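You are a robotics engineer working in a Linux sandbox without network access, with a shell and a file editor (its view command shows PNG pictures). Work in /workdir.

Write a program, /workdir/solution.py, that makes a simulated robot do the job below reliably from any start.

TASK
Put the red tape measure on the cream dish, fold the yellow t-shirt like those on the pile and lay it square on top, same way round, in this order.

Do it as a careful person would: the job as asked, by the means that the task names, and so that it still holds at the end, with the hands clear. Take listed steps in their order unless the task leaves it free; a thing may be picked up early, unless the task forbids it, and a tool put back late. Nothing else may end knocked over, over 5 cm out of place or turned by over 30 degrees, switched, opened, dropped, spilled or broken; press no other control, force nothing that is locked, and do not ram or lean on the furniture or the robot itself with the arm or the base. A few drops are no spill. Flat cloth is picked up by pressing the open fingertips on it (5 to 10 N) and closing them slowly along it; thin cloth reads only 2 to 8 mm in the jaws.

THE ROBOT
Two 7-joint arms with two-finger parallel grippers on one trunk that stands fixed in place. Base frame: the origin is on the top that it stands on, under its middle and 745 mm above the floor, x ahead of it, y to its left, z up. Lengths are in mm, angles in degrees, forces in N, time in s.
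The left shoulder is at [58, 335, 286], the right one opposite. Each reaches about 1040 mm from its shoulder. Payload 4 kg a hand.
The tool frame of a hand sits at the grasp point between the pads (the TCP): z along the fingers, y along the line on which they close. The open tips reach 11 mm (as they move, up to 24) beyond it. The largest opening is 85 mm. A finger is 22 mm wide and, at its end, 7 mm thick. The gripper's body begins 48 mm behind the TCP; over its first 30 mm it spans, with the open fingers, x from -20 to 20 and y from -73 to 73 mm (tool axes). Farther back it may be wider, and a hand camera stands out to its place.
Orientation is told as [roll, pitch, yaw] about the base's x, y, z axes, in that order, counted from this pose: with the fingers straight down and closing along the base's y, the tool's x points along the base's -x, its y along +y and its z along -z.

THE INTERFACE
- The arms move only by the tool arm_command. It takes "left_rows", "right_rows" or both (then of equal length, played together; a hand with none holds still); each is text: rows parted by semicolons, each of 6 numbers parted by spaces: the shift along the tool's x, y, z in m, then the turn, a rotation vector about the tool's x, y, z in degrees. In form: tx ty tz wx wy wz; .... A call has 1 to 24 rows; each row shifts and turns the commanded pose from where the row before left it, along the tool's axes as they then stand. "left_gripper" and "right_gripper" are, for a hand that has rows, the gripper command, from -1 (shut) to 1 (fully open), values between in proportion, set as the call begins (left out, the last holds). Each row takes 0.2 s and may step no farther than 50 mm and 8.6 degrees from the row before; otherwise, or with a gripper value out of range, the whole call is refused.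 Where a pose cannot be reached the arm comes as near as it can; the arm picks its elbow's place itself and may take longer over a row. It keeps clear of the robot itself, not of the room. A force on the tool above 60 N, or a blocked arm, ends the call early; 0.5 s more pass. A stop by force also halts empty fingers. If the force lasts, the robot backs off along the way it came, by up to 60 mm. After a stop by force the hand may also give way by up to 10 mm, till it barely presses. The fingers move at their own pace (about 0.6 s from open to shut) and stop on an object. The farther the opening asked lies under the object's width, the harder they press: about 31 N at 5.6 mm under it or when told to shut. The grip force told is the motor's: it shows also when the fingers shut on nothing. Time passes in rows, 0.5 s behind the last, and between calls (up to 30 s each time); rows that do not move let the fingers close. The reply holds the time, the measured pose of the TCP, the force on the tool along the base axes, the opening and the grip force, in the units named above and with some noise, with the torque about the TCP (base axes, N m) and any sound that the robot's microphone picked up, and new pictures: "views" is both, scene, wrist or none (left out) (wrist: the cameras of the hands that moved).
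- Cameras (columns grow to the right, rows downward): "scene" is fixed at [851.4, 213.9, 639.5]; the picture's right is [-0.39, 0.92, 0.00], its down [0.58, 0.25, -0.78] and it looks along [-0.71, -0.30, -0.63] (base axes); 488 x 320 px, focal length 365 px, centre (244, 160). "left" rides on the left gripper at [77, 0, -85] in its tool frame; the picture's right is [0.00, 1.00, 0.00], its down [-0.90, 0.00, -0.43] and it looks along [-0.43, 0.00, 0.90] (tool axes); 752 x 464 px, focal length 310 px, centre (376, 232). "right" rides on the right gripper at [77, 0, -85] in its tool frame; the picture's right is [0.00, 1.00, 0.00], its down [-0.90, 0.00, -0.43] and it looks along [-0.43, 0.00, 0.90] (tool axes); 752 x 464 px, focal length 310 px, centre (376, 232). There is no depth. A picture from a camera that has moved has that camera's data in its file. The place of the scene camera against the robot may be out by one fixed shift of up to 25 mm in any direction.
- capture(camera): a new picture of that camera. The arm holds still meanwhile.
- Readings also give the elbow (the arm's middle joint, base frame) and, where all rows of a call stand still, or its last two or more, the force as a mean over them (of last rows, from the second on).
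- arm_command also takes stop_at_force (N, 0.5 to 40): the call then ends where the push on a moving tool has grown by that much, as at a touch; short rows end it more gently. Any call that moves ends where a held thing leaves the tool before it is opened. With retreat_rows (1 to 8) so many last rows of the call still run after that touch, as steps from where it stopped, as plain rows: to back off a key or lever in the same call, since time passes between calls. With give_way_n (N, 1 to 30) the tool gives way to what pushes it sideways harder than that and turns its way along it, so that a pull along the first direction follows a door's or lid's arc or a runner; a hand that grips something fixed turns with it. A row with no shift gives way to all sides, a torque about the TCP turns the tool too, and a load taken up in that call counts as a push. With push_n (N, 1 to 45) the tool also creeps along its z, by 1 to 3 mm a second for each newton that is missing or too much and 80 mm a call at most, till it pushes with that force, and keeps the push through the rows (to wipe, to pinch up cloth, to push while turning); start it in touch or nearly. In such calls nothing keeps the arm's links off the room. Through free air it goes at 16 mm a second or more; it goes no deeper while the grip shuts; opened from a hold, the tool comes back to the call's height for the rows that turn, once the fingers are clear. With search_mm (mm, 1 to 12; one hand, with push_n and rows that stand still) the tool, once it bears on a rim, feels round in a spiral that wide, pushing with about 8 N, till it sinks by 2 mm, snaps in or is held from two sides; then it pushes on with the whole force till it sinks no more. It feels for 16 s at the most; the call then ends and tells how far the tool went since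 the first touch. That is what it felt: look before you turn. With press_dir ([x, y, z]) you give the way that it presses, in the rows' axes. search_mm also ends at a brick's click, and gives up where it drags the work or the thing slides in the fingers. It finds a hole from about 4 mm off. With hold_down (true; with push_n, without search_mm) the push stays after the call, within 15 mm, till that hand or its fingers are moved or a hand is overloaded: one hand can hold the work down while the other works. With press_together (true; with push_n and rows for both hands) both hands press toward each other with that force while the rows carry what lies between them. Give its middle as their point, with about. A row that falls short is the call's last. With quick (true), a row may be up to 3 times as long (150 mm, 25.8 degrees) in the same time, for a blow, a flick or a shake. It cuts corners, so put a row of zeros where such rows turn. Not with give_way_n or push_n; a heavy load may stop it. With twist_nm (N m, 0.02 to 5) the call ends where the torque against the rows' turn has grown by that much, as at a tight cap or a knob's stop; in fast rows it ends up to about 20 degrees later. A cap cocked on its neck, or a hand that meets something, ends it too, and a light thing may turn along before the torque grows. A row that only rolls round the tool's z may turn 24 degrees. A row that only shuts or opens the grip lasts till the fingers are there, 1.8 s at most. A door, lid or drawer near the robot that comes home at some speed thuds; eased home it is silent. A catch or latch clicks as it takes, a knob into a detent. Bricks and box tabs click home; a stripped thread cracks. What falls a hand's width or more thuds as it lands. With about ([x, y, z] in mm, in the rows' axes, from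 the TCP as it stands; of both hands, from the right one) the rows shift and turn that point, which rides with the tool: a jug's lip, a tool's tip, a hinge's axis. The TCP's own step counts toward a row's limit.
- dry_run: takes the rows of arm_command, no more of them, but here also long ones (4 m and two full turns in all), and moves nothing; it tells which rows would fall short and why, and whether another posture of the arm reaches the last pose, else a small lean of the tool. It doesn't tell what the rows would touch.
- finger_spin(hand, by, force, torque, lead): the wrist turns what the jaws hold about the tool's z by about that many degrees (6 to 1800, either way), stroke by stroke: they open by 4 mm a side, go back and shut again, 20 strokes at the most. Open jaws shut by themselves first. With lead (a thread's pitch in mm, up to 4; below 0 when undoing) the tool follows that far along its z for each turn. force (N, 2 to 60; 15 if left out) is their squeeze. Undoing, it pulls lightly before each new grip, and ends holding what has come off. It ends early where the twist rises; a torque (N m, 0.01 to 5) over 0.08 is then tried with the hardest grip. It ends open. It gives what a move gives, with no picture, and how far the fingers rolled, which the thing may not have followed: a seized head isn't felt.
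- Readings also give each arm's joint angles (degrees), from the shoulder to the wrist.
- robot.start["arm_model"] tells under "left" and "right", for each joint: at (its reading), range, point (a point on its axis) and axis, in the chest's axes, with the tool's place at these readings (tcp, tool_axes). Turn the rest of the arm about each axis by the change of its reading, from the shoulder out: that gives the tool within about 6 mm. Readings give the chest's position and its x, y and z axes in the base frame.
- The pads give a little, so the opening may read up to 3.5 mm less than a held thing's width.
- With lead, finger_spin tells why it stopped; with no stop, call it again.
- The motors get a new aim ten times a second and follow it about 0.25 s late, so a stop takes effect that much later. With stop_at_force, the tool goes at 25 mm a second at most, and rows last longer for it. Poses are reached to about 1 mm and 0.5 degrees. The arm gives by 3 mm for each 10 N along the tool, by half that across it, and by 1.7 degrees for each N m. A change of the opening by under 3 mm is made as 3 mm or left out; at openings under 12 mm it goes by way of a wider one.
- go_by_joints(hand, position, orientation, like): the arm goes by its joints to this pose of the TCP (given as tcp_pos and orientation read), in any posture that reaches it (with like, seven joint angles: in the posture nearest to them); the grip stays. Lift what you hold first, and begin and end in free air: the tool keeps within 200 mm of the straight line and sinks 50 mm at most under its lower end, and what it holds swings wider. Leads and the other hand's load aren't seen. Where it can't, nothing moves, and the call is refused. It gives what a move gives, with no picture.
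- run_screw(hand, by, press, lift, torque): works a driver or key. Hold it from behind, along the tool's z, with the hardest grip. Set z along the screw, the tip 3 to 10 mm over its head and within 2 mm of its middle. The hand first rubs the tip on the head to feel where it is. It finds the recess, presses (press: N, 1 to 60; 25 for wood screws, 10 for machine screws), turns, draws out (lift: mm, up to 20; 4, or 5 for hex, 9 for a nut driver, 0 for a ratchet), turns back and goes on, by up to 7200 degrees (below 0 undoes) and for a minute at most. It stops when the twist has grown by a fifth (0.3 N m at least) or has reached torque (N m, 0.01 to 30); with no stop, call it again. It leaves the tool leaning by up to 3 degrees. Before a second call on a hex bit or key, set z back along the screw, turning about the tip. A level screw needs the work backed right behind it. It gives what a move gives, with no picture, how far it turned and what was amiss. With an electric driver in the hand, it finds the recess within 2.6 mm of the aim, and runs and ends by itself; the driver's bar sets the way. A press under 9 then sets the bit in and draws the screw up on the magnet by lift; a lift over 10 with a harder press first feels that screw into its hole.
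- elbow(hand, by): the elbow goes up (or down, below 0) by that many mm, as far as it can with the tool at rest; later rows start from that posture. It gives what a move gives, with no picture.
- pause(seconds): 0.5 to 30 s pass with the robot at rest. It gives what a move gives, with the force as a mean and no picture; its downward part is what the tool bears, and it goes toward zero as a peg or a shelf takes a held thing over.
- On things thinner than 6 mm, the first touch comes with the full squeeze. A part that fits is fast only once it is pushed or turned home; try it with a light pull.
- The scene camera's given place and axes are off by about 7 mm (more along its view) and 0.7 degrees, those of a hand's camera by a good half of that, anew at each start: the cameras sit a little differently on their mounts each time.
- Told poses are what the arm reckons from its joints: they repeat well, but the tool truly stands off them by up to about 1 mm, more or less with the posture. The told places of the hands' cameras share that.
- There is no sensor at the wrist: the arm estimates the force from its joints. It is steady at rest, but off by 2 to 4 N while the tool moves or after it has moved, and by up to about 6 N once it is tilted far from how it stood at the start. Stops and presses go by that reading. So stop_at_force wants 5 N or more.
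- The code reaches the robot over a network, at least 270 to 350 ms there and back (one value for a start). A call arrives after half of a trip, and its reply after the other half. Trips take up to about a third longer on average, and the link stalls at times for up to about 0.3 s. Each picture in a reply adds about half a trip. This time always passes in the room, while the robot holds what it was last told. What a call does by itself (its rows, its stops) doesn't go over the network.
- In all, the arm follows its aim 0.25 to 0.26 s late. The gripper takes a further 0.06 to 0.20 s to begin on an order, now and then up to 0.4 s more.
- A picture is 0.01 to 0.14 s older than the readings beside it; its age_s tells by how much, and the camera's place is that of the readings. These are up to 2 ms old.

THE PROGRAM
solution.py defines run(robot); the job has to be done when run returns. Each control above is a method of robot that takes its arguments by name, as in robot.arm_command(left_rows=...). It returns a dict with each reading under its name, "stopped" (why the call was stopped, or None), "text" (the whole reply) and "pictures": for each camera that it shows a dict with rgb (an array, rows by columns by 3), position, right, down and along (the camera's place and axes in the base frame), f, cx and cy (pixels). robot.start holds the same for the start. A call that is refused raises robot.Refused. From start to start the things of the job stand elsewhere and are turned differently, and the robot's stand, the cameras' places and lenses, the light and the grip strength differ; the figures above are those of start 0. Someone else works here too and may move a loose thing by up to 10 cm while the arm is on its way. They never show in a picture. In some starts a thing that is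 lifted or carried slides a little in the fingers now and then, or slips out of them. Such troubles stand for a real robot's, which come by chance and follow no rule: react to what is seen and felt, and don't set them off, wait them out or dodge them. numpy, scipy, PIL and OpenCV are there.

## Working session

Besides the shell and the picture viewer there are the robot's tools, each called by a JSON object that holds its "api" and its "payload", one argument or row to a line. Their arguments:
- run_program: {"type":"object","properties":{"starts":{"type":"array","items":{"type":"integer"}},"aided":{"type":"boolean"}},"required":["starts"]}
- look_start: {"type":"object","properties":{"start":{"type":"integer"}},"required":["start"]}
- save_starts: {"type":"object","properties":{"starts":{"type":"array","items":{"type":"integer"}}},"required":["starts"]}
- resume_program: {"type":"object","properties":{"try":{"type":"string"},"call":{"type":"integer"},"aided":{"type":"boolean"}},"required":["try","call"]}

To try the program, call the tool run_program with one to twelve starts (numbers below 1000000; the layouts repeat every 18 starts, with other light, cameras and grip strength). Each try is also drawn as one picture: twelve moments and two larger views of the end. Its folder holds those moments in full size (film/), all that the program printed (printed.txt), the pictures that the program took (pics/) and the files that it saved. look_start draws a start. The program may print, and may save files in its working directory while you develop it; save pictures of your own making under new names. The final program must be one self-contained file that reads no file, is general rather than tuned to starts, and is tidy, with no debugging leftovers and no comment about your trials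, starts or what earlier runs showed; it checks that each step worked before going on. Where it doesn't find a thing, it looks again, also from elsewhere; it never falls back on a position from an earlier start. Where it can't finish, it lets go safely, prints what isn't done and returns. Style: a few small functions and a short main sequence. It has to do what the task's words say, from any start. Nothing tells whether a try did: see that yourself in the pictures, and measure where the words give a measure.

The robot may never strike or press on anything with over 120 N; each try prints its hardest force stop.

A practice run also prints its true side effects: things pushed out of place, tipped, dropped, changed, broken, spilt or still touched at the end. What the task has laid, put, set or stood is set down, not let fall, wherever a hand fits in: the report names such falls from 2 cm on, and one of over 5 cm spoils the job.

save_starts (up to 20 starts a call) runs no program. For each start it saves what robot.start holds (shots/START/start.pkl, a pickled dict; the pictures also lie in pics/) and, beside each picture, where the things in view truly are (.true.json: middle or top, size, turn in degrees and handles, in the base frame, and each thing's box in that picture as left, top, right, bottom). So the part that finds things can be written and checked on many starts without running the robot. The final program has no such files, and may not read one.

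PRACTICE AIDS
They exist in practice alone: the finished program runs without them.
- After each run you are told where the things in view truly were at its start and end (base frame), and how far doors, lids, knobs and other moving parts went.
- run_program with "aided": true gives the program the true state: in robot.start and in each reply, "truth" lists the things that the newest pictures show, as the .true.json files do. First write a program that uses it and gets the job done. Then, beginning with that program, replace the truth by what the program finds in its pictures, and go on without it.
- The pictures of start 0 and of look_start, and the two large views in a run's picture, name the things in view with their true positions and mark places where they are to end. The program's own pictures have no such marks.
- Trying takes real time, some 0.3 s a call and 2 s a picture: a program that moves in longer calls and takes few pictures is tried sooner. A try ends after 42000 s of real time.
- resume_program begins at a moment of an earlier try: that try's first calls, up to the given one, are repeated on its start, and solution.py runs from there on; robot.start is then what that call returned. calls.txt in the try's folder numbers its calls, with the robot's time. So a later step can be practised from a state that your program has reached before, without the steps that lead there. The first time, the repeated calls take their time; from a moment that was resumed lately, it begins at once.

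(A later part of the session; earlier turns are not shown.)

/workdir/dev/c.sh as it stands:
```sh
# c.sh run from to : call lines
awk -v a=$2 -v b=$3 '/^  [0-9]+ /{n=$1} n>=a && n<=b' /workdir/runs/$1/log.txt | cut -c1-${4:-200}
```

```bash
cd /workdir/dev; cat parts/a_geometry.py parts/d_arms.py parts/f_things.py
```

```text
"""Put the tape measure on the dish, then fold the t-shirt and lay it on the pile.

Lengths are in mm and angles in degrees. A garment's frame is (x, y, heading): its origin lies
midway between the collar's tips, its own y runs from there to the hem, along the heading.
"""
from collections import namedtuple
from contextlib import suppress
from itertools import product

import cv2
import numpy as np
from numpy.linalg import norm
from scipy.fft import dctn, idctn
from scipy.spatial import ConvexHull, cKDTree
from scipy.spatial.transform import Rotation

HANDS = ("left", "right")
LEFT, RIGHT = 0, 1
SIDE = (1, -1)
SHOULDERS = np.array([(60.0, 332.0, 290.0), (60.0, -332.0, 290.0)])
UPPER_ARM, FOREARM, TCP_TO_TIPS, WIDE_OPEN = 420.8, 314.4, 24.0, 85
FINGERS_DOWN = np.diag([-1.0, 1.0, -1.0])
FEET = [(0, 0, 45), (60, 332, 60), (60, -332, 60)]  # the trunk and the arms' bases: x, y, radius

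HALF_WIDTH, FOLDED_LENGTH, PILE_HEIGHT = 90, 216, 55
DISH_RADIUS, DISH_HEIGHT, TAPE_RADIUS, TAPE_HEIGHT = 56, 23, 26, 20
HEM_HALF, LENGTH = 157, 425
CUFF = (243, 112)
NECK = [(0, 12), (50, 0), (62, 15)]
OPEN_SIDE = NECK + [(128, 45), CUFF, (197, 183), (HEM_HALF, 173), (HEM_HALF, LENGTH)]
FOLDED_SIDE = NECK + [(HALF_WIDTH, 28), (HALF_WIDTH, LENGTH)]
PACKET_SIDE = NECK + [(HALF_WIDTH, 28), (HALF_WIDTH, FOLDED_LENGTH)]


class Setback(Exception):
    """A step did not work; the program looks again and goes on from what it finds."""


# ---------------------------------------------------------------- plane geometry

def vec(angle):
    return np.stack([np.cos(np.radians(angle)), np.sin(np.radians(angle))], -1)


def heading(v):
    return np.degrees(np.arctan2(v[..., 1], v[..., 0]))


def unit(v):
    return v / (norm(v, axis=-1, keepdims=True) + 1e-9)


def wrap(angle, period=360):
    return (angle + period / 2) % period - period / 2


def place(frame, points):
    """Points of a frame, in base coordinates."""
    points, turn = np.asarray(points, float), frame[..., 2]
    return frame[..., :2] + points[..., :1] * vec(turn - 90) + points[..., 1:] * vec(turn)


def local(frame, points):
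    """Base coordinates, in a frame."""
    offset, turn = points[..., :2] - frame[..., :2], frame[..., 2]
    return np.stack([(offset * vec(turn - 90)).sum(-1), (offset * vec(turn)).sum(-1)], -1)


def shifted(frame, point, turn=0):
    return np.array([*place(frame, point), frame[2] + turn])


def resample(polygon, step):
    ring = np.vstack([polygon, polygon[:1]])
    run_length = np.r_[0, np.cumsum(norm(np.diff(ring, axis=0), axis=1))]
    at = np.arange(0, run_length[-1], step)
    return np.stack([np.interp(at, run_length, ring[:, i]) for i in range(2)], 1)


def garment(plus_side, minus_side):
    return np.vstack([plus_side, np.array(minus_side[:0:-1]) * [-1.0, 1.0]])


def area(polygon):
    return cv2.contourArea(polygon.astype(np.float32))


def centroid(polygon):
    moments = cv2.moments(polygon.astype(np.float32))
    return np.array([moments["m10"], moments["m01"]]) / moments["m00"]


def depth_in(polygon, point):
    return cv2.pointPolygonTest(polygon.astype(np.float32), (float(point[0]), float(point[1])), True)


def corner(outline, direction):
    """The outline's farthest point that way, as a frame that points out of it."""
    tip = outline[np.argmax(outline @ vec(direction))]
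    return np.array([*tip, heading(tip - outline[norm(outline - tip, axis=1) < 50].mean(0))])


def edge_near(outline, grip):
    """The grip, moved along its heading on to the outline."""
    across, out = local(grip, outline).T
    merit = np.where(np.hypot(2 * across, out) < 40, out - 3 * np.abs(across), -np.inf)
    if np.isinf(merit).all():
        raise Setback("the cloth's edge is not where it was")
    return shifted(grip, (0, out[merit.argmax()]))


def lack(shortfall):
    return np.maximum(shortfall, 0) ** 2 / 100


def minimise(cost, start, step, halvings):
    """Pattern search; cost takes many candidates at once."""
    moves = np.array(list(product(*((0, -size, size) if size else (0,) for size in step))), float)
    while halvings:
        costs = cost(start + moves)
        start = start + moves[costs.argmin()]
        if costs.argmin() == 0:
            moves, halvings = moves / 2, halvings - 1
    return start, costs[0]


def fit(table, outline, shape, headings):
    """The frame that lays the shape best on the outline, and the share of both that then agrees."""
    seen, model = table.inside(resample(outline, 5)), resample(shape, 2)
    tree, fits = cKDTree(model), []
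    for start in headings:
        frame = np.array([0.0, 0.0, start])
        frame[:2] = centroid(outline) - place(frame, centroid(shape))
        for scale in np.geomspace(60, 10, 50):
            gap, nearest = tree.query(local(frame, seen))
            weight = 1 / (1 + (gap / scale) ** 2) ** 2
            weight /= weight.sum()
            middle, pairs = weight @ seen, model[nearest]
            spread = (pairs - weight @ pairs).T @ ((seen - middle) * weight[:, None])
            frame[2] = 90 + np.degrees(np.arctan2(spread[0, 1] - spread[1, 0], np.trace(spread)))
            frame[:2] += middle - place(frame, weight @ pairs)
        back_gap = cKDTree(seen).query(table.inside(place(frame, model)))[0]
        fits.append((frame, min(np.mean(gap < 19), np.mean(back_gap < 19)) - gap.mean() / 1000))
    return max(fits, key=lambda found: found[1])


# ---------------------------------------------------------------- the arms

# The robot's shape as balls (x, y, z, radius): a hand in its own axes from the fingertips, and what is fixed.
HAND_BALLS = np.array([(0, 0, -15, 15), (0, 38, -85, 28), (0, -38, -85, 28), (70, 0, -120, 34),
                       (0, 0, -140, 48), (0, 0, -200, 52), (0, 0, -265, 54), (0, 0, -334, 60)], float)
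FIXED_BALLS = np.array([(0, 0, z, 48 if z < 100 else 43) for z in range(20, 900, 40)] +
                       [(60, y, z, 58 if z < 200 else 80) for y in (332, -332) for z in range(40, 300, 62)], float)
ARM_RADII = np.r_[HAND_BALLS[:, 3], np.full(10, 60)]
WRIST, ELBOW = 7, 12
STILL = "0 0 0 0 0 0"
HARMLESS_STOPS = [("stop_at_force", "as much as"), ("push_n", "left the tool")]


def pose(spot, height, yaw, lean=(0, 0)):
    """Where the fingertips are, the yaw, and the way (in degrees) that the fingers point off the vertical."""
    return np.array([spot[0], spot[1], height, yaw, *lean], float)


def parked(hand, other=(0, 0), most=45):
    """Out of the way, and farther round the more the other hand comes over to this side."""
    swing = SIDE[hand] * np.clip(SIDE[hand] * other[1] / 6 - 10, 15, most)
    return pose(SHOULDERS[hand, :2] + 360 * vec(swing), 340, 180 + swing)


def easy_yaw(hand, spot, yaw, period=360):
    """The yaw, give or take whole periods, that is nearest to the middle of the wrist's range."""
    middle = heading(spot[:2] - SHOULDERS[hand, :2]) + 180
    return middle + wrap(yaw - middle, period)


def tool_axes(poses):
    lean = Rotation.from_rotvec(poses[:, 4:] @ [[0, -1, 0], [1, 0, 0]], degrees=True)
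    return (lean * Rotation.from_euler("z", poses[:, 3:4], degrees=True)).as_matrix() @ FINGERS_DOWN


def overlap(balls, radii, others, other_radii):
    gaps = norm(balls[..., None, :] - others[..., None, :, :], axis=-1) - radii[:, None] - other_radii
    return lack(-gaps.min((-1, -2)))


def arm_shape(hand, poses):
    """The arm's balls, elbow up, and by how much each pose overtaxes its joints or meets what is fixed."""
    axes = tool_axes(poses)
    balls = poses[:, None, :3] + HAND_BALLS[:, :3] @ axes.transpose(0, 2, 1)
    wrist = balls[:, -1] - SHOULDERS[hand]
    span, out = norm(wrist, axis=1), unit(wrist)
    along = np.minimum((UPPER_ARM ** 2 - FOREARM ** 2 + span ** 2) / (2 * span), UPPER_ARM)[:, None]
    elbow = along * out + np.sqrt(UPPER_ARM ** 2 - along ** 2) * unit([0, 0, 1] - out * out[:, 2:])
    forearm = np.einsum("ni,nij->nj", unit(wrist - elbow), axes)
    bend = np.degrees(np.arccos(forearm[:, 2]))
    twist = poses[:, 3] - heading(wrist) - 180
    twist = twist + wrap(heading(forearm) - twist)
    shares = np.arange(1, 6)[:, None] / 5
    links = np.hstack([wrist[:, None] + shares * (elbow - wrist)[:, None], (1 - shares) * elbow[:, None]])
    balls = np.hstack([balls, SHOULDERS[hand] + links])
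    joints = lack(span - 712) + lack(262 - span) + lack(160 - norm(wrist[:, :2], axis=1)) + lack(-wrist[:, 0])
    joints += 16 * lack(bend - 110) + 4 * lack(18 - bend) + lack(np.abs(twist) - 140) / 4
    low = lack(HAND_BALLS[1:, 3] + 10 - balls[:, 1:len(HAND_BALLS), 2]).max(1)
    return balls, joints + low + overlap(balls[:, :ELBOW], ARM_RADII[:ELBOW], FIXED_BALLS[:, :3], FIXED_BALLS[:, 3])


def strain(pairs):
    (left, left_strain), (right, right_strain) = arm_shape(LEFT, pairs[:, LEFT]), arm_shape(RIGHT, pairs[:, RIGHT])
    return left_strain + right_strain + overlap(left, ARM_RADII + 6, right, ARM_RADII + 6)


def settle(pair, hands, first_leans):
    """The two poses with the given hands leant as little as lets the arms take them, and the cost of that."""
    def leant(leans):
        return np.dstack([np.broadcast_to(pair[:, :4], (len(leans), 2, 4)), leans.reshape(-1, 2, 2)])

    def cost(leans):
        change = leans.reshape(-1, 2, 2) - pair[:, 4:]
        one_finger_up = (change * vec(pair[:, 3] + 90)).sum(-1) ** 2 * 20 * np.exp(-pair[:, 2] / 25)
        return ((change ** 2).sum(-1) + one_finger_up).sum(-1) / 100 + 50 * strain(leant(leans))

    if strain(pair[None])[0] < 0.01:
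        return pair, 0.0
    free = np.repeat([hand in hands for hand in (LEFT, RIGHT)], 2)
    leans, least = minimise(cost, np.where(free, first_leans.ravel(), pair[:, 4:].ravel()), 8 * free, 4)
    return leant(leans[None])[0], least


def between(start, end, share, hands):
    """Part of the way from one pair of poses to another; if both hands move, the line between them turns evenly."""
    pair = start + share * (end - start)
    if len(hands) == 2:
        lines = np.array([start[LEFT, :2] - start[RIGHT, :2], end[LEFT, :2] - end[RIGHT, :2]])
        weights = np.array([1 - share, share])
        half = weights @ norm(lines, axis=1) / 2 * vec(90 + weights @ wrap(heading(lines) - 90))
        pair[:, :2] = pair[:, :2].mean(0) + [half, -half]
    return pair


def detour(start, end, hands):
    """Paths from one pair of poses to another that bow out in front of the trunk and the shoulders."""
    pairs = np.array([between(start, end, share, hands) for share in (0, 0.12, 0.35, 0.65, 0.88, 1)])
    limits = [stop[:, 0] + 4 * np.abs(pairs[..., 1] - stop[:, 1]) for stop in (start, end)]
    pairs[..., 0] = np.maximum(pairs[..., 0], np.min(limits, 0).clip(max=250))
    return {hand: pairs[:, hand] for hand in hands}


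def part(paths, start, stop=None):
    return {hand: path[start:stop] for hand, path in paths.items()}


def keyframes(paths, others):
    """Each hand's poses, paired with the other hand's."""
    count = len(next(iter(paths.values())))
    return np.stack([paths[hand] if hand in paths else [others[hand]] * count for hand in (LEFT, RIGHT)], 1)


def route(start, paths, step):
    """Pairs of poses along the paths, no farther apart than a row may step."""
    coarse = [start]
    for key in keyframes(paths, start):
        last = coarse[-1]
        key = settle(key, paths, last[:, 4:])[0]
        count = int(max(norm((key - last)[:, :3], axis=1).max() / step, np.abs(key - last)[:, 3].max() / 16)) + 1
        for share in np.arange(1, count) / count:
            pair = between(last, key, share, paths)
            coarse.append(settle(pair, paths, pair[:, 4:])[0])
        coarse.append(key)
    if strain(np.array(coarse))[2:].max(initial=0) > 6:
        raise Setback("the arms have no way there")
    fine = [start]
    for last, pair in zip(coarse, coarse[1:]):
        change = pair - last
        turn = Rotation.from_matrix(tool_axes(last).transpose(0, 2, 1) @ tool_axes(pair)).magnitude()
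        count = int(max(norm(change[:, :3], axis=1).max() / 46, np.degrees(turn).max() / 8.3)) + 1
        fine += [last + change * share for share in np.arange(1, count + 1) / count]
    return np.array(fine)


def rows(poses):
    axes = tool_axes(poses)
    shifts = np.einsum("ni,nij->nj", np.diff(poses[:, :3] - TCP_TO_TIPS * axes[:, :, 2], axis=0), axes[:-1])
    turns = Rotation.from_matrix(axes[:-1].transpose(0, 2, 1) @ axes[1:]).as_rotvec(degrees=True)
    return [" ".join(f"{value:.6f}" for value in row) for row in np.hstack([shifts / 1000, turns])]


class Arms:
    """Both arms. A path is a list of poses, and paths are given as {hand: path}."""

    def __init__(self, robot, table):
        self.robot, self.table, self.reading = robot, table, robot.start
        self.holding = set()
        self.poses = np.array([pose(self.read(hand, "tcp_pos"), 0, 0) for hand in (LEFT, RIGHT)])
        for hand in (LEFT, RIGHT):
            azimuth = heading(self.poses[hand, :2] - SHOULDERS[hand, :2])
            self.poses[hand, 3] = azimuth + 180 - SIDE[hand] * self.read(hand, "joint angles")[6]
        self.take(robot.start)

    def read(self, hand, name):
        return np.array(self.reading[f"{HANDS[hand]}_{name}"], float)

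    def take(self, reading):
        self.reading = reading
        for hand in (LEFT, RIGHT):
            turn = Rotation.from_euler("xyz", self.read(hand, "orientation"), degrees=True)
            fingers = turn.apply([0, 0, -1])
            lean = unit(fingers[:2]) * np.degrees(np.arctan2(norm(fingers[:2]), -fingers[2]))
            yaw = heading((Rotation.from_rotvec([-lean[1], lean[0], 0], degrees=True) * turn).apply([1, 0, 0]))
            tips = self.read(hand, "tcp_pos") + TCP_TO_TIPS * fingers
            self.poses[hand] = pose(tips, tips[2] - self.table.z, self.poses[hand, 3] + wrap(yaw - self.poses[hand, 3]), lean)

    def send(self, hand_rows, opening=None, **options):
        for first in range(0, len(next(iter(hand_rows.values()))), 24):
            call = {f"{HANDS[hand]}_rows": ";".join(own[first:first + 24]) for hand, own in hand_rows.items()}
            if opening is not None and first == 0:
                call.update({f"{HANDS[hand]}_gripper": 2 * opening / WIDE_OPEN - 1 for hand in hand_rows})
            self.take(self.robot.arm_command(**call, **options))
            if any(self.read(hand, "gripper_width") < 0.7 for hand in self.holding):
                raise Setback("a hand has lost its hold")
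            if self.reading["stopped"]:
                if any(option in options and words in self.reading["stopped"] for option, words in HARMLESS_STOPS):
                    return
                raise Setback(self.reading["stopped"])
            if "out of reach" in self.reading["text"]:
                raise Setback("an arm fell short")

    def move(self, paths, opening=None, step=45, rest=0, **options):
        pairs = route(self.poses, paths, step)
        self.send({hand: rows(pairs[:, hand]) + [STILL] * rest for hand in paths}, opening, **options)

    def stay(self, hands, count, opening=None, **options):
        self.send({hand: [STILL] * count for hand in hands}, opening, **options)

    def raised(self, hand, height):
        return pose(self.poses[hand], height, self.poses[hand, 3])

    def unwind(self, hand):
        """Brings the elbow back up, and the shoulder's joints back where they have wound up against each other."""
        angles = self.read(hand, "joint angles")
        balls = arm_shape(hand, self.poses[[hand]])[0][0]
        if abs(angles[2]) > 50 or norm(self.read(hand, "elbow") - balls[ELBOW]) > 50:
            azimuth = heading(balls[WRIST] - SHOULDERS[hand])
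            tilt = np.degrees((balls[ELBOW] - SHOULDERS[hand])[:2] @ vec(azimuth) / UPPER_ARM)
            like = np.array([-SIDE[hand] * azimuth, tilt, 0, angles[3], 0, angles[5], angles[6]])
            here = {"position": self.read(hand, "tcp_pos").tolist(), "orientation": self.read(hand, "orientation").tolist()}
            with suppress(self.robot.Refused):
                self.take(self.robot.go_by_joints(hand=HANDS[hand], like=like.tolist(), **here))

    def easiest(self, options):
        """Of several sets of paths, the one that needs the least leaning and travel."""
        def cost(paths):
            first = next(iter(paths.values()))[0]
            keys = keyframes(paths, [self.poses[hand] if hand in self.holding else parked(hand, first) for hand in (LEFT, RIGHT)])
            keys = keys[np.unique(np.linspace(0, len(keys) - 1, 5).round().astype(int))]
            travel = sum(norm((keys[0, hand] - self.poses[hand])[:4] * [1, 1, 1, 3]) for hand in paths)
            twist = np.abs(keys[..., 3] - heading(keys[..., :2] - SHOULDERS[:, :2]) - 180)[:, list(paths)].max(0)
            leaning = sum(settle(key, paths, key[:, 4:])[1] * (1 if key[:, 2].min() > 0 else 3) for key in keys)
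            nearness = lack(230 - norm(keys[:, LEFT, :2] - keys[:, RIGHT, :2], axis=1).min()) / 20
            return leaning + nearness + travel / 2000 + sum(twist / 300 + lack(twist - 100))
        return min(options, key=cost)

    def approach(self, poses, opening=WIDE_OPEN):
        """Brings empty hands to poses in free air, and an idle hand out of their way."""
        empty = [hand for hand in (LEFT, RIGHT) if hand not in self.holding]
        start, end = self.poses.copy(), self.poses.copy()
        for hand in empty:
            start[hand] = self.raised(hand, max(start[hand, 2], 130))
            end[hand] = poses[hand] if hand in poses else parked(hand, *poses.values())
        paths = detour(start, end, empty)
        swing = np.abs(heading(end[:, :2] - SHOULDERS[:, :2]) - heading(start[:, :2] - SHOULDERS[:, :2])).max()
        for leg in np.split(np.arange(6), [3, 4][:int(swing // 40)]):
            self.move({hand: path[leg] for hand, path in paths.items()}, opening)
            for hand in empty:
                self.unwind(hand)

    def view(self, hand):
        return View(self.robot.capture(camera=HANDS[hand])["pictures"][HANDS[hand]], hand, self.table)

    def look(self, spot, height=330):
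        """A view of the spot from straight above, or from as near to that as the robot's own body allows."""
        spot = np.array(spot[:2], float)
        while clearance(spot, FEET) < 95 or spot[0] < 90:
            spot[0] += 10
        options = [{hand: [pose(spot, height, easy_yaw(hand, spot, yaw))]}
                   for hand in (LEFT, RIGHT) if hand not in self.holding for yaw in range(0, 360, 45)]
        (hand, path), = self.easiest(options).items()
        self.approach({hand: path[0]})
        return self.view(hand)


# ---------------------------------------------------------------- finding things

OUT_OF_GLARE = 240


class Job:
    """What is known of the room."""

    def __init__(self, robot):
        self.table = Table()
        self.arms = Arms(robot, self.table)
        self.views, self.stages = [], []
        self.dish = self.home = self.parking = self.pile = self.shirt = None
        self.plus_hand = LEFT  # the hand on the +x side of the shirt as it lies face down


def locate(job, finder, name, hints=()):
    """The finder's result from above: at the hints, where the survey saw it, then anywhere on the table."""
    def seen_from(spot):
        view = job.arms.look(spot)
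        return sorted(finder(view), key=view.slant)

    sightings = [(view.slant(found), found) for view in job.views for found in finder(view)]
    sightings = [found for _, found in sorted(sightings, key=lambda sighting: sighting[0])]
    for spot in (*hints, *sightings[:3], *job.table.lookouts()):
        for _ in range(3):
            found = seen_from(spot) or seen_from(spot[:2] - (0, np.copysign(OUT_OF_GLARE, spot[1])))
            if not found:
                break
            if norm(found[0][:2] - spot[:2]) < 20:
                return found[0]
            spot = found[0]
    raise Setback(f"the {name} was not found")


def locate_dish(job, *hints):
    job.dish = locate(job, View.dishes, "dish", hints)
    job.table.things["dish"] = [(*job.dish, DISH_RADIUS)]


def locate_pile(job, *hints):
    job.pile = shifted(locate(job, View.piles, "pile", hints), (0, -FOLDED_LENGTH / 2))
    job.table.things["pile"] = [(*place(job.pile, spot), 58) for spot in product((-42, 42), (55, 112, 170))]
    sides = place(job.pile, [(-HALF_WIDTH, 100), (HALF_WIDTH, 100)])
    job.plus_hand = min((LEFT, RIGHT), key=lambda hand: (norm(sides[::SIDE[hand]] - SHOULDERS[:, :2], axis=1) ** 4).sum())


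def locate_shirt(job):
    """Begins with the yellowest thing that the survey saw off the pile."""
    blobs = [(np.median(view.yellowness[inside]), centroid(outline)) for view in job.views for outline, inside in view.cloths(25)
             if area(outline) > 10000 and clearance(centroid(outline), job.table.things["pile"]) > 60]
    spot = max(blobs, key=lambda blob: blob[0], default=(0, job.table.spots(100).mean(0)))[1]
    examine(job, np.array([*spot, 0]), [(0, 0)])


def feel_table(job):
    arms, spots = job.arms, job.table.spots(30)
    spot = spots[np.argmax(np.minimum(job.table.room(spots), 110) - remoteness(LEFT, spots) - norm(spots - (380, 200), axis=1) / 20)]
    yaw = easy_yaw(LEFT, spot, 180)
    arms.approach({LEFT: pose(spot, 130, yaw)}, 40)
    arms.move({LEFT: [pose(spot, height, yaw) for height in (60, 35)]})
    arms.move({LEFT: [pose(spot, -20, yaw)]}, step=3, stop_at_force=6)
    arms.stay([LEFT], 6, push_n=6)
    if abs(arms.poses[LEFT, 2]) < 15:
        job.table.z += arms.poses[LEFT, 2]
    arms.take(arms.reading)


def calibrate(job, hand, tape):
    """Finds how the hand's camera sits on its mount: turned by half a turn, it must see a thing in the same place."""
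    finder, thing = min((View.dishes, job.dish), (View.tapes, tape), key=lambda option: remoteness(hand, option[1]))
    axes, found = [], []
    for turn in (90, -90):
        job.arms.approach({hand: pose(thing, 240, heading(thing - SHOULDERS[hand, :2]) + 180 + turn)})
        view = job.arms.view(hand)
        axes.append(view.axes[:, :2].T)
        found += [spot for spot in finder(view) if norm(spot - thing) < 30]
    if len(found) == 2:
        job.table.camera_shifts[hand] += np.linalg.pinv(axes[0] - axes[1]) @ (found[1] - found[0])


def survey(job):
    job.views.clear()
    for spot, yaw in (((380, 300), 180), ((340, 270), 265), ((420, 250), 95), ((330, 150), 150)):
        job.arms.approach({hand: pose((spot[0], spot[1] * SIDE[hand]), 410, 180 + (yaw - 180) * SIDE[hand]) for hand in (LEFT, RIGHT)})
        for hand in (LEFT, RIGHT):
            job.views.append(job.arms.view(hand))
    for shortest in (200, 300):  # a side of the pile can pass for a short edge
        job.table.find_edges(job.views, shortest)
        if any(list(view.piles()) for view in job.views):
            break
    locate_pile(job)
    locate_dish(job)
    tape = locate(job, View.tapes, "tape measure")
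    locate_shirt(job)
    middle, radius = cv2.minEnclosingCircle(job.shirt.outline.astype(np.float32))
    job.table.things.update(shirt=[(*middle, radius - 10)], tape=[(*tape, TAPE_RADIUS)])
    job.table.find_clutter(job.views)
    feel_table(job)
    for hand in (LEFT, RIGHT):
        calibrate(job, hand, tape)
    del job.table.things["tape"]
    return True


# ---------------------------------------------------------------- the tape measure and the dish

PUSH_FROM = 72


def hover_over(job, hand, finder, thing, offset, yaw):
    """Holds the hand over a thing, at that offset, and returns where its own camera sees the thing."""
    job.arms.approach({hand: pose(thing + offset, HOVER, yaw)})
    seen = min(finder(job.arms.view(hand)), key=lambda found: norm(found - thing), default=None)
    if seen is None or norm(seen - thing) > 20:
        raise Setback("a thing is not where it was")
    return seen


def move_tape(job, tape):
    arms = job.arms
    options = [{hand: [pose(spot, 5, easy_yaw(hand, (tape + job.dish) / 2, yaw)) for spot in (tape, job.dish)]}
               for hand in (LEFT, RIGHT) for yaw in range(0, 360, 30)]
    (hand, (pick, drop)), = arms.easiest(options).items()
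    pick[:2] = hover_over(job, hand, View.tapes, tape, 0, pick[3])
    cloth = job.table.things["pile"] + job.table.things.get("shirt", [])
    lift = 45 if clearance(np.linspace(tape, job.dish, 20), cloth).min() > TAPE_RADIUS else 90
    arms.move({hand: [pose(pick, height, pick[3]) for height in (70, 42, 30)]}, 80)
    arms.move({hand: [pose(pick, 4, pick[3])]}, stop_at_force=8)
    if arms.poses[hand, 2] > 12:
        raise Setback("the fingers came down on something")
    arms.stay([hand], 2, 40)
    if not 45 < arms.read(hand, "gripper_width") < 64:
        raise Setback("the tape measure was missed")
    arms.holding.add(hand)
    arms.move({hand: [pose(pick, lift, pick[3]), pose(drop, lift, drop[3]), pose(drop, 38, drop[3])]}, step=30)
    arms.move({hand: [pose(drop, 3, drop[3])]}, step=3, stop_at_force=5)
    if arms.poses[hand, 2] > DISH_HEIGHT - 1:
        arms.move({hand: [pose(drop, lift, drop[3]), pose(pick, lift, pick[3]), pose(pick, 38, pick[3])]}, step=30)
        arms.move({hand: [pose(pick, 3, pick[3])]}, step=3, stop_at_force=5)
    arms.holding.clear()
    arms.stay([hand], 1, 66)


def put_tape_on_dish(job):
    locate_dish(job, job.dish)
    seen = list(job.arms.look(job.dish).tapes())
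    tape = locate(job, View.tapes, "tape measure", seen)
    if norm(tape - job.dish) < DISH_RADIUS - TAPE_RADIUS - 8:
        job.table.things.pop("shirt", None)
        return True
    move_tape(job, tape)


def slide_dish(job, goal):
    """Pushes the dish over the table, with its rim between the open fingers."""
    arms = job.arms
    locate_dish(job, job.dish)
    if norm(goal - job.dish) < 18:
        return True
    way = unit(goal - job.dish)
    options = [choice for hand in (LEFT, RIGHT)
               for choice in half_turns({hand: [pose(spot - 65 * way, 9, heading(way)) for spot in (job.dish, goal)]})]
    (hand, path), = arms.easiest(options).items()
    yaw = path[0, 3]
    behind = hover_over(job, hand, View.dishes, job.dish, -20 * way, yaw) - PUSH_FROM * way
    arms.move({hand: [pose(behind, height, yaw) for height in (100, 55, 36)]}, 60)
    arms.move({hand: [pose(behind, 9, yaw)]}, stop_at_force=8)
    if arms.poses[hand, 2] > DISH_HEIGHT - 6:
        raise Setback("the fingers came down on something")
    job.dish = goal
    arms.move({hand: [pose(goal - back * way, 9, yaw) for back in (DISH_RADIUS + 2, PUSH_FROM)]}, step=16)
```

```bash
cd /workdir/dev; cat plan.py; cat t17.py; cat mkv.sh; cat build.sh
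```

```text
# plan.py layouts...: table plans from the last fake run
import sys; sys.path.insert(0,'/workdir/dev')
from sol import *
from geo import *
I=[]; res=2.8
for s in sys.argv[1:]:
    tv,home,last,pile,seq=L(f'/tmp/fk{s if "_" in s else s+"_0"}.pkl'); t=Table(); vars(t).update(tv)
    g=np.dstack(np.mgrid[-150:750:res,-500:620:res]); im=np.where((t.margin(g)>0)[...,None],(120,160,200),(40,40,40)).astype(np.uint8).copy()
    px=lambda q:((np.asarray(q)[...,:2]+[150,500])/res)[...,::-1].astype(np.int32)
    for v in range(-600,801,100):
        cv2.line(im,px([v,-650]),px([v,650]),(100,120,140) if v else (0,0,0),1); cv2.line(im,px([-250,v]),px([800,v]),(100,120,140) if v else (0,0,0),1)
    for d in t.discs(): cv2.circle(im,px(d),int(d[2]/res),(90,90,90),-1)
    cv2.circle(im,px(home),int(56/res),(255,255,255),1); cv2.polylines(im,[px(place(pile,SHAPES['packet']/(1,1.1)))],True,(0,255,255),1); cv2.polylines(im,[px(seq[0][2])],True,(0,200,255),1)
    cv2.polylines(im,[px(place(last['hem_out_need'],[(215,165),(157,425),(-157,425),(-215,165)]))],True,(255,0,0),1); cols=[(0,0,255),(255,0,255),(0,0,0),(255,255,0)]
    for a,b in zip(seq[1:],seq[2:]):
        if norm(a[1]-b[1])>1: cv2.polylines(im,[px(b[2])],True,cols[0],1); cols=cols[1:]+cols[:1]
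    cv2.line(im,px(last['tail_need']),px(place(last['tail_need'],(0,370))),(0,120,0),2)
    cv2.putText(im,s,(3,14),0,0.5,(0,255,0),1); I.append(im)
sheet(I,4)
# transfer: fingertips and leans in the pile's frame
import sys; sys.path.insert(0,'/workdir/dev')
from sol import *
from geo import *
I=lambda a:str(np.round(np.asarray(a,float)).astype(int).tolist()).replace(' ','')
for d in sorted(glob.glob(f'/workdir/runs/{sys.argv[1]}_start*')):
    txt=open(d+'/log.txt').read(); ss=sorted(glob.glob(d+'/s*_finish_pile.pkl'))
    if not ss: continue
    st=L(ss[0]); pile=st['job']['pile']; b=txt.split('== lay_on_pile')[1]
    ls=[l for l in b.split('\n') if ' t=' in l]; k=max(i for i,l in enumerate(ls[:22]) if 'push_n' in l)
    out=[]
    for l in (ls[k+2],ls[k+3]):
        for h,p,o,w in re.findall(r'([lr]):(\[.*?\])(\[.*?\]).*? w(\S+)',l):
            f=Rotation.from_euler('xyz',eval(o),degrees=True).apply([0,0,-1]); tip=np.array(eval(p))+24*f
            out.append(h+I([*local(pile,tip),tip[2]-st['table']['z']])+I(np.degrees(np.arcsin(local(pile,pile[:2]+f[:2])))))
        out.append('|')
    print(d.split('start')[1],ls[0].split()[1],ls[k].split()[0],re.findall(r' w(\S+)',ls[k]),*out)
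bash /workdir/dev/mk.sh "${1:-limit=700, real=3500, stop=lambda n,job: n==\"unfold\" and len(job.stages)>2}" 'V=hook.variant(); globals().update(V); open("log.txt","a").write("!! %s\n"%list(V.values()))'
cat /workdir/dev/parts/[a-z]_*.py > /workdir/dev/sol.py
```

```bash
cd /workdir/dev; bash build.sh; cat fk.sh; time bash fk.sh 7 10 17 2>&1 | tail -60; python3 plan.py 7 10 17; python3 t17.py 041; python3 t17.py 040
```

```text
# fk.sh layouts... (M=1 for mirrored roles)
cd /workdir/dev; bash build.sh; echo "$@" | tr ' ' '\n' | OMP_NUM_THREADS=1 xargs -P2 -n1 python3 fake.py 2>&1 | sed -E 's/\([0-9]+s,/(/g; s/clutter[0-9]+ //; s/lay_by_sleeves/LS/g; s/draw_out/D/; s/lay_flat/LF/; s/fold_side/FS/g; s/make_room/MR/g; s/fold_in_half/FH/; s/lay_on_pile/LP/; s/ dish//g; s/, /,/g; s/t=[0-9]+ //' | sort -n | uniq | tail -20
7 cpu=15 park[39,174]>[39,174] tail[304,-426,114]:0 D(L6) hem_out[-114,55,349]:18 LS(L27) flat[319,-259,102]:29 LF(L30) FS(L22) MR(L17) FS(L17) MR(L16) FH(L22) LP(L56)
10 cpu=15 park[44,199]>[44,199] tail[335,-183,90]:0 D(L16) hem_out[-18,-290,0]:2 LS(L15) flat[392,166,248]:10 LF(L24) FS(L18) MR(L17) FS(L11) MR(L16) FH(L22) LP(L47)
17 cpu=20 park[503,-160]>[503,-160] tail[419,171,248]:0 D(L12) hem_out[102,263,343]:0 LS(L12) flat[228,286,310]:5 LF(L13) FS(L7) FS(L5) MR(L10) FH(L12) LP(L53)
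100 222 236 ['8.0', '6.4'] l[-66,254,234][11,-2] r[64,256,236][-8,32] | l[-65,71,74][3,2] r[62,73,74][-30,21] |
122 188 200 ['10.0', '10.4'] l[-64,257,236][0,15] r[64,255,234][-21,15] | l[-64,72,75][-1,35] r[64,72,76][-25,24] |
150 169 181 ['9.7', '9.7'] l[-65,255,233][-12,25] r[63,254,236][-28,6] | l[-65,72,76][-1,35] r[63,72,76][-39,19] |
76 212 223 ['9.1', '11.2'] l[-63,255,236][0,15] r[63,255,232][-21,26] | l[-63,72,75][8,36] r[64,74,78][-8,35] |
84 174 186 ['8.4', '8.1'] l[-64,255,236][2,15] r[64,256,235][-13,18] | l[-64,74,73][8,36] r[65,73,73][-7,36] |
85 197 209 ['7.4', '7.4'] l[-64,255,237][0,15] r[64,256,234][-28,20] | l[-65,71,74][0,34] r[63,72,75][-23,28] |
88 194 206 ['9.5', '9.2'] l[-63,256,237][0,16] r[64,256,234][-22,13] | l[-63,72,74][0,35] r[63,72,77][-28,25] |
89 211 227 ['7.7', '5.6'] l[63,186,233][-23,37] r[-64,187,238][0,15] | l[62,72,76][-24,27] r[-65,72,74][0,35] |
95 210 222 ['12.0', '10.8'] l[-65,254,235][8,16] r[64,254,236][-8,14] | l[-63,73,73][7,38] r[64,74,73][-7,30] |
98 186 198 ['7.5', '7.1'] l[-64,254,236][0,16] r[64,255,235][-21,15] | l[-65,73,74][0,35] r[62,73,73][-20,32] |
104 283 295 ['6.8', '8.0'] l[-70,272,244][-3,2] r[70,271,244][-21,4] | l[-72,85,75][0,35] r[70,85,76][-23,25] |
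132 172 183 ['7.2', '7.6'] l[-72,271,245][-18,22] r[72,271,246][-26,-6] | l[-71,84,76][0,35] r[68,85,80][-38,21] |
71 269 292 ['8.4', '4.9'] l[69,199,242][-22,40] r[-68,267,242][1,5] | l[73,76,76][-22,28] r[-76,86,74][-1,36] |
72 270 281 ['4.9', '7.3'] l[-69,271,244][-16,18] r[71,271,245][-30,3] | l[-73,85,77][-1,35] r[69,86,77][-22,30] |
73 210 222 ['7.6', '8.8'] l[-71,269,245][-1,11] r[72,272,245][-13,-2] | l[-71,85,76][-1,35] r[70,84,76][-21,29] |
74 193 205 ['7.1', '8.8'] l[-71,270,245][-5,16] r[72,272,246][-14,-1] | l[-71,86,75][3,36] r[70,84,77][-7,33] |
75 175 194 ['7.2', '6.8'] l[-72,271,244][-1,3] r[71,271,246][-19,4] | l[-71,85,74][0,36] r[72,86,75][-12,31] |
77 203 221 ['10.0', '9.2'] l[-71,271,246][3,-1] r[72,272,245][-6,2] | l[-70,85,73][5,36] r[71,84,74][-4,32] |
79 245 266 ['8.8', '7.5'] l[-72,268,244][0,0] r[69,267,239][-30,16] | l[-71,86,73][0,18] r[72,90,74][-16,3] |
81 221 233 ['8.1', '8.1'] l[-70,272,244][1,0] r[71,270,244][-30,8] | l[-72,85,73][-1,35] r[69,88,78][-26,30] |
82 230 244 ['8.2', '3.5'] l[-71,271,245][14,-5] r[72,273,246][-18,8] | l[-71,85,75][1,4] r[70,86,76][-26,25] |
83 226 238 ['7.0', '9.4'] l[-71,270,245][-4,8] r[71,270,246][-29,9] | l[-71,85,74][0,34] r[71,86,73][-14,33] |
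real	0m35.839s
user	0m50.886s
sys	0m0.387s
```

View /workdir/dev/v.png

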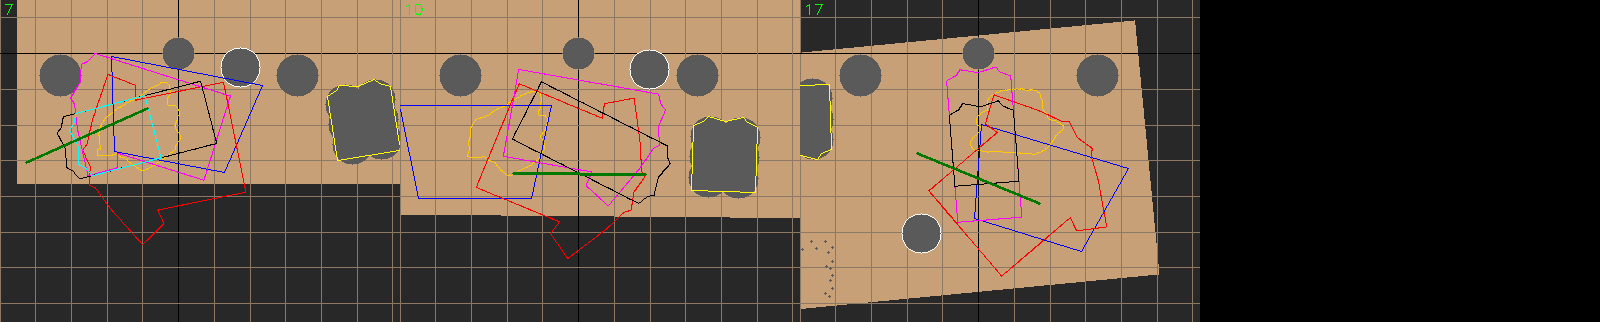

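```bash
cd /workdir/dev; grep -n "==" ../runs/041_start100/log.txt | tail -22 | cut -c1-200; bash c.sh 041_start100 228 243 260; cat fin.py; python3 fin.py 041 01 10 1.0 100 89 150 85
```

```text
2:== survey call 0 t=0 real=0
66:== move_tape call 54 t=122 real=132
97:== unfold call 72 t=161 real=189
122:== lay_by_sleeves call 95 t=209 real=589
136:== lay_flat call 106 t=241 real=869
164:== make_room call 131 t=299 real=1157
165:== fold_side call 131 t=299 real=1159
187:== make_room call 151 t=347 real=1358
210:== make_room call 172 t=389 real=1534
211:== fold_side call 172 t=389 real=1535
230:== make_room call 189 t=428 real=1766
248:== make_room call 205 t=460 real=1960
249:== fold_in_half call 205 t=460 real=1960
269:== lay_on_pile call 222 t=493 real=2248
302:== finish_pile call 252 t=560 real=3030
  228 t=513  l:[314,276,210][16,11,146] F[0,1,0] w85.2 q[-5,3,7,63] r:[419,183,210][16,12,-34] F[-2,0,1] w85.2 q[33,41,-30,86] 
  229 t=515 go_by_joints r:[419,183,210][16,12,-35] F[-2,-1,0] w85.2 q[42,38,-11,98] 
  230 pic#58 left
  231 pic#59 right
  232 t=520  l:[304,248,26][6,-5,143] F[-1,0,2] w85.2 q[16,33,2,34] r:[419,164,20][-4,42,-38] F[-4,1,2] w85.2 q[28,73,-21,116] 
  233 t=522  l:[303,248,21][6,-5,143] F[0,0,3] z21.0 w82.4 q[16,34,1,35] r:[415,168,16][-3,42,-38] F[-1,-2,10] z16.2 w85.6 q[28,73,-21,116] push_n 
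  234 t=523  l:[295,236,24][8,-5,144] F[0,0,15] z24.3 w54.4 q[14,33,-2,35] r:[410,162,23][-4,43,-37] F[3,6,16] z22.8 w54.8 q[28,72,-21,116] push_n 
  235 t=525  l:[288,227,28][13,-5,143] F[-2,-2,15] z28.0 w25.6 q[7,34,-7,39] r:[405,151,26][-10,43,-40] F[3,5,19] z26.0 w26.4 q[29,74,-20,113] push_n 
  236 t=527  l:[285,222,30][18,-5,143] F[0,-2,12] z29.7 w8.0 q[1,36,-11,43] r:[399,143,26][-17,42,-42] F[1,3,15] z25.5 w6.4 q[31,77,-19,110] push_n 
  237 t=531  l:[211,136,252][12,14,145] F[-2,1,-2] w8.0 q[-22,-23,-38,38] r:[318,45,246][9,19,-35] F[-3,1,1] w6.0 q[27,20,-19,106] 
  238 t=536  l:[433,472,255][2,11,89] F[-2,-1,-1] w8.0 q[-33,20,-8,120] r:[417,335,254][32,8,-89] F[0,-1,2] w6.0 q[79,54,19,16] 
  239 t=539  l:[248,474,96][-2,3,88] F[-1,1,1] w8.0 q[-47,15,-5,140] r:[237,334,91][25,30,-85] F[0,-1,2] w6.0 q[98,49,25,-12] 
  240 t=541  l:[248,474,94][-2,3,88] F[-1,1,0] w28.0 q[-47,16,-5,140] r:[237,334,91][25,31,-86] F[-1,-1,1] w28.0 q[99,49,25,-13] 
  241 t=543  l:[192,478,104][6,8,88] F[0,0,1] w28.0 q[-50,16,0,142] r:[189,336,104][6,30,-91] F[-1,0,2] w28.0 q[78,44,-3,0]  NOTE right hand out of reach, approached as far as the arm can: row 4 (row 4: the arm would meet the robot's body; short by 5.0 mm and 
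  242 t=544  r:[189,336,108][6,30,-91] F[-1,-1,1] w28.0 q[82,44,4,12] 
  243 t=546  r:[189,336,108][6,30,-91] F[-1,-1,1] w52.8 q[82,44,4,12] 
# fin.py run which(0 before pat,1 after) cols res [starts]: the piles in their own frame
import sys; sys.path.insert(0,'/workdir/dev')
from sol import *
from geo import *
I=[]; res=float(sys.argv[4])
for d in sorted(glob.glob(f'/workdir/runs/{sys.argv[1]}_start*')):
    run=d.split('/')[-1]
    if sys.argv[5:] and run[9:] not in sys.argv[5:]: continue
    ns=[int(n) for n in re.findall(r'-> result.*pic#(\d+)',open(d+'/log.txt').read())]
    if not ns: continue
    st=L(sorted(glob.glob(d+'/r*.pkl') or glob.glob(d+'/s*.pkl'))[-1]); t=Table(); vars(t).update(st['table']); f=st['job']['pile']
    for w in sys.argv[2]:
        fn=pics(run)[ns[min(int(w),len(ns)-1)]-1]; v=View(P(fn),int('right' in fn),t)
        Y,X=np.mgrid[-35:260:res,140:-140:-res]; g=place(f,np.dstack([X,Y]))
        im=np.dstack([v.sample(v.rgb[...,c],g,68) for c in (2,1,0)]); im=(255*(im/255)**.85).astype(np.uint8).copy()
        px=lambda q:np.stack([(140-np.array(q)[...,0])/res,(np.array(q)[...,1]+35)/res],-1).astype(np.int32)
        cv2.polylines(im,[px(garment(PACKET_SIDE,PACKET_SIDE))],True,(255,0,255),1); cv2.putText(im,run[9:]+' '+w,(3,14),0,0.5,(0,255,0),1); I.append(im)
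sheet(I,int(sys.argv[3]))
```

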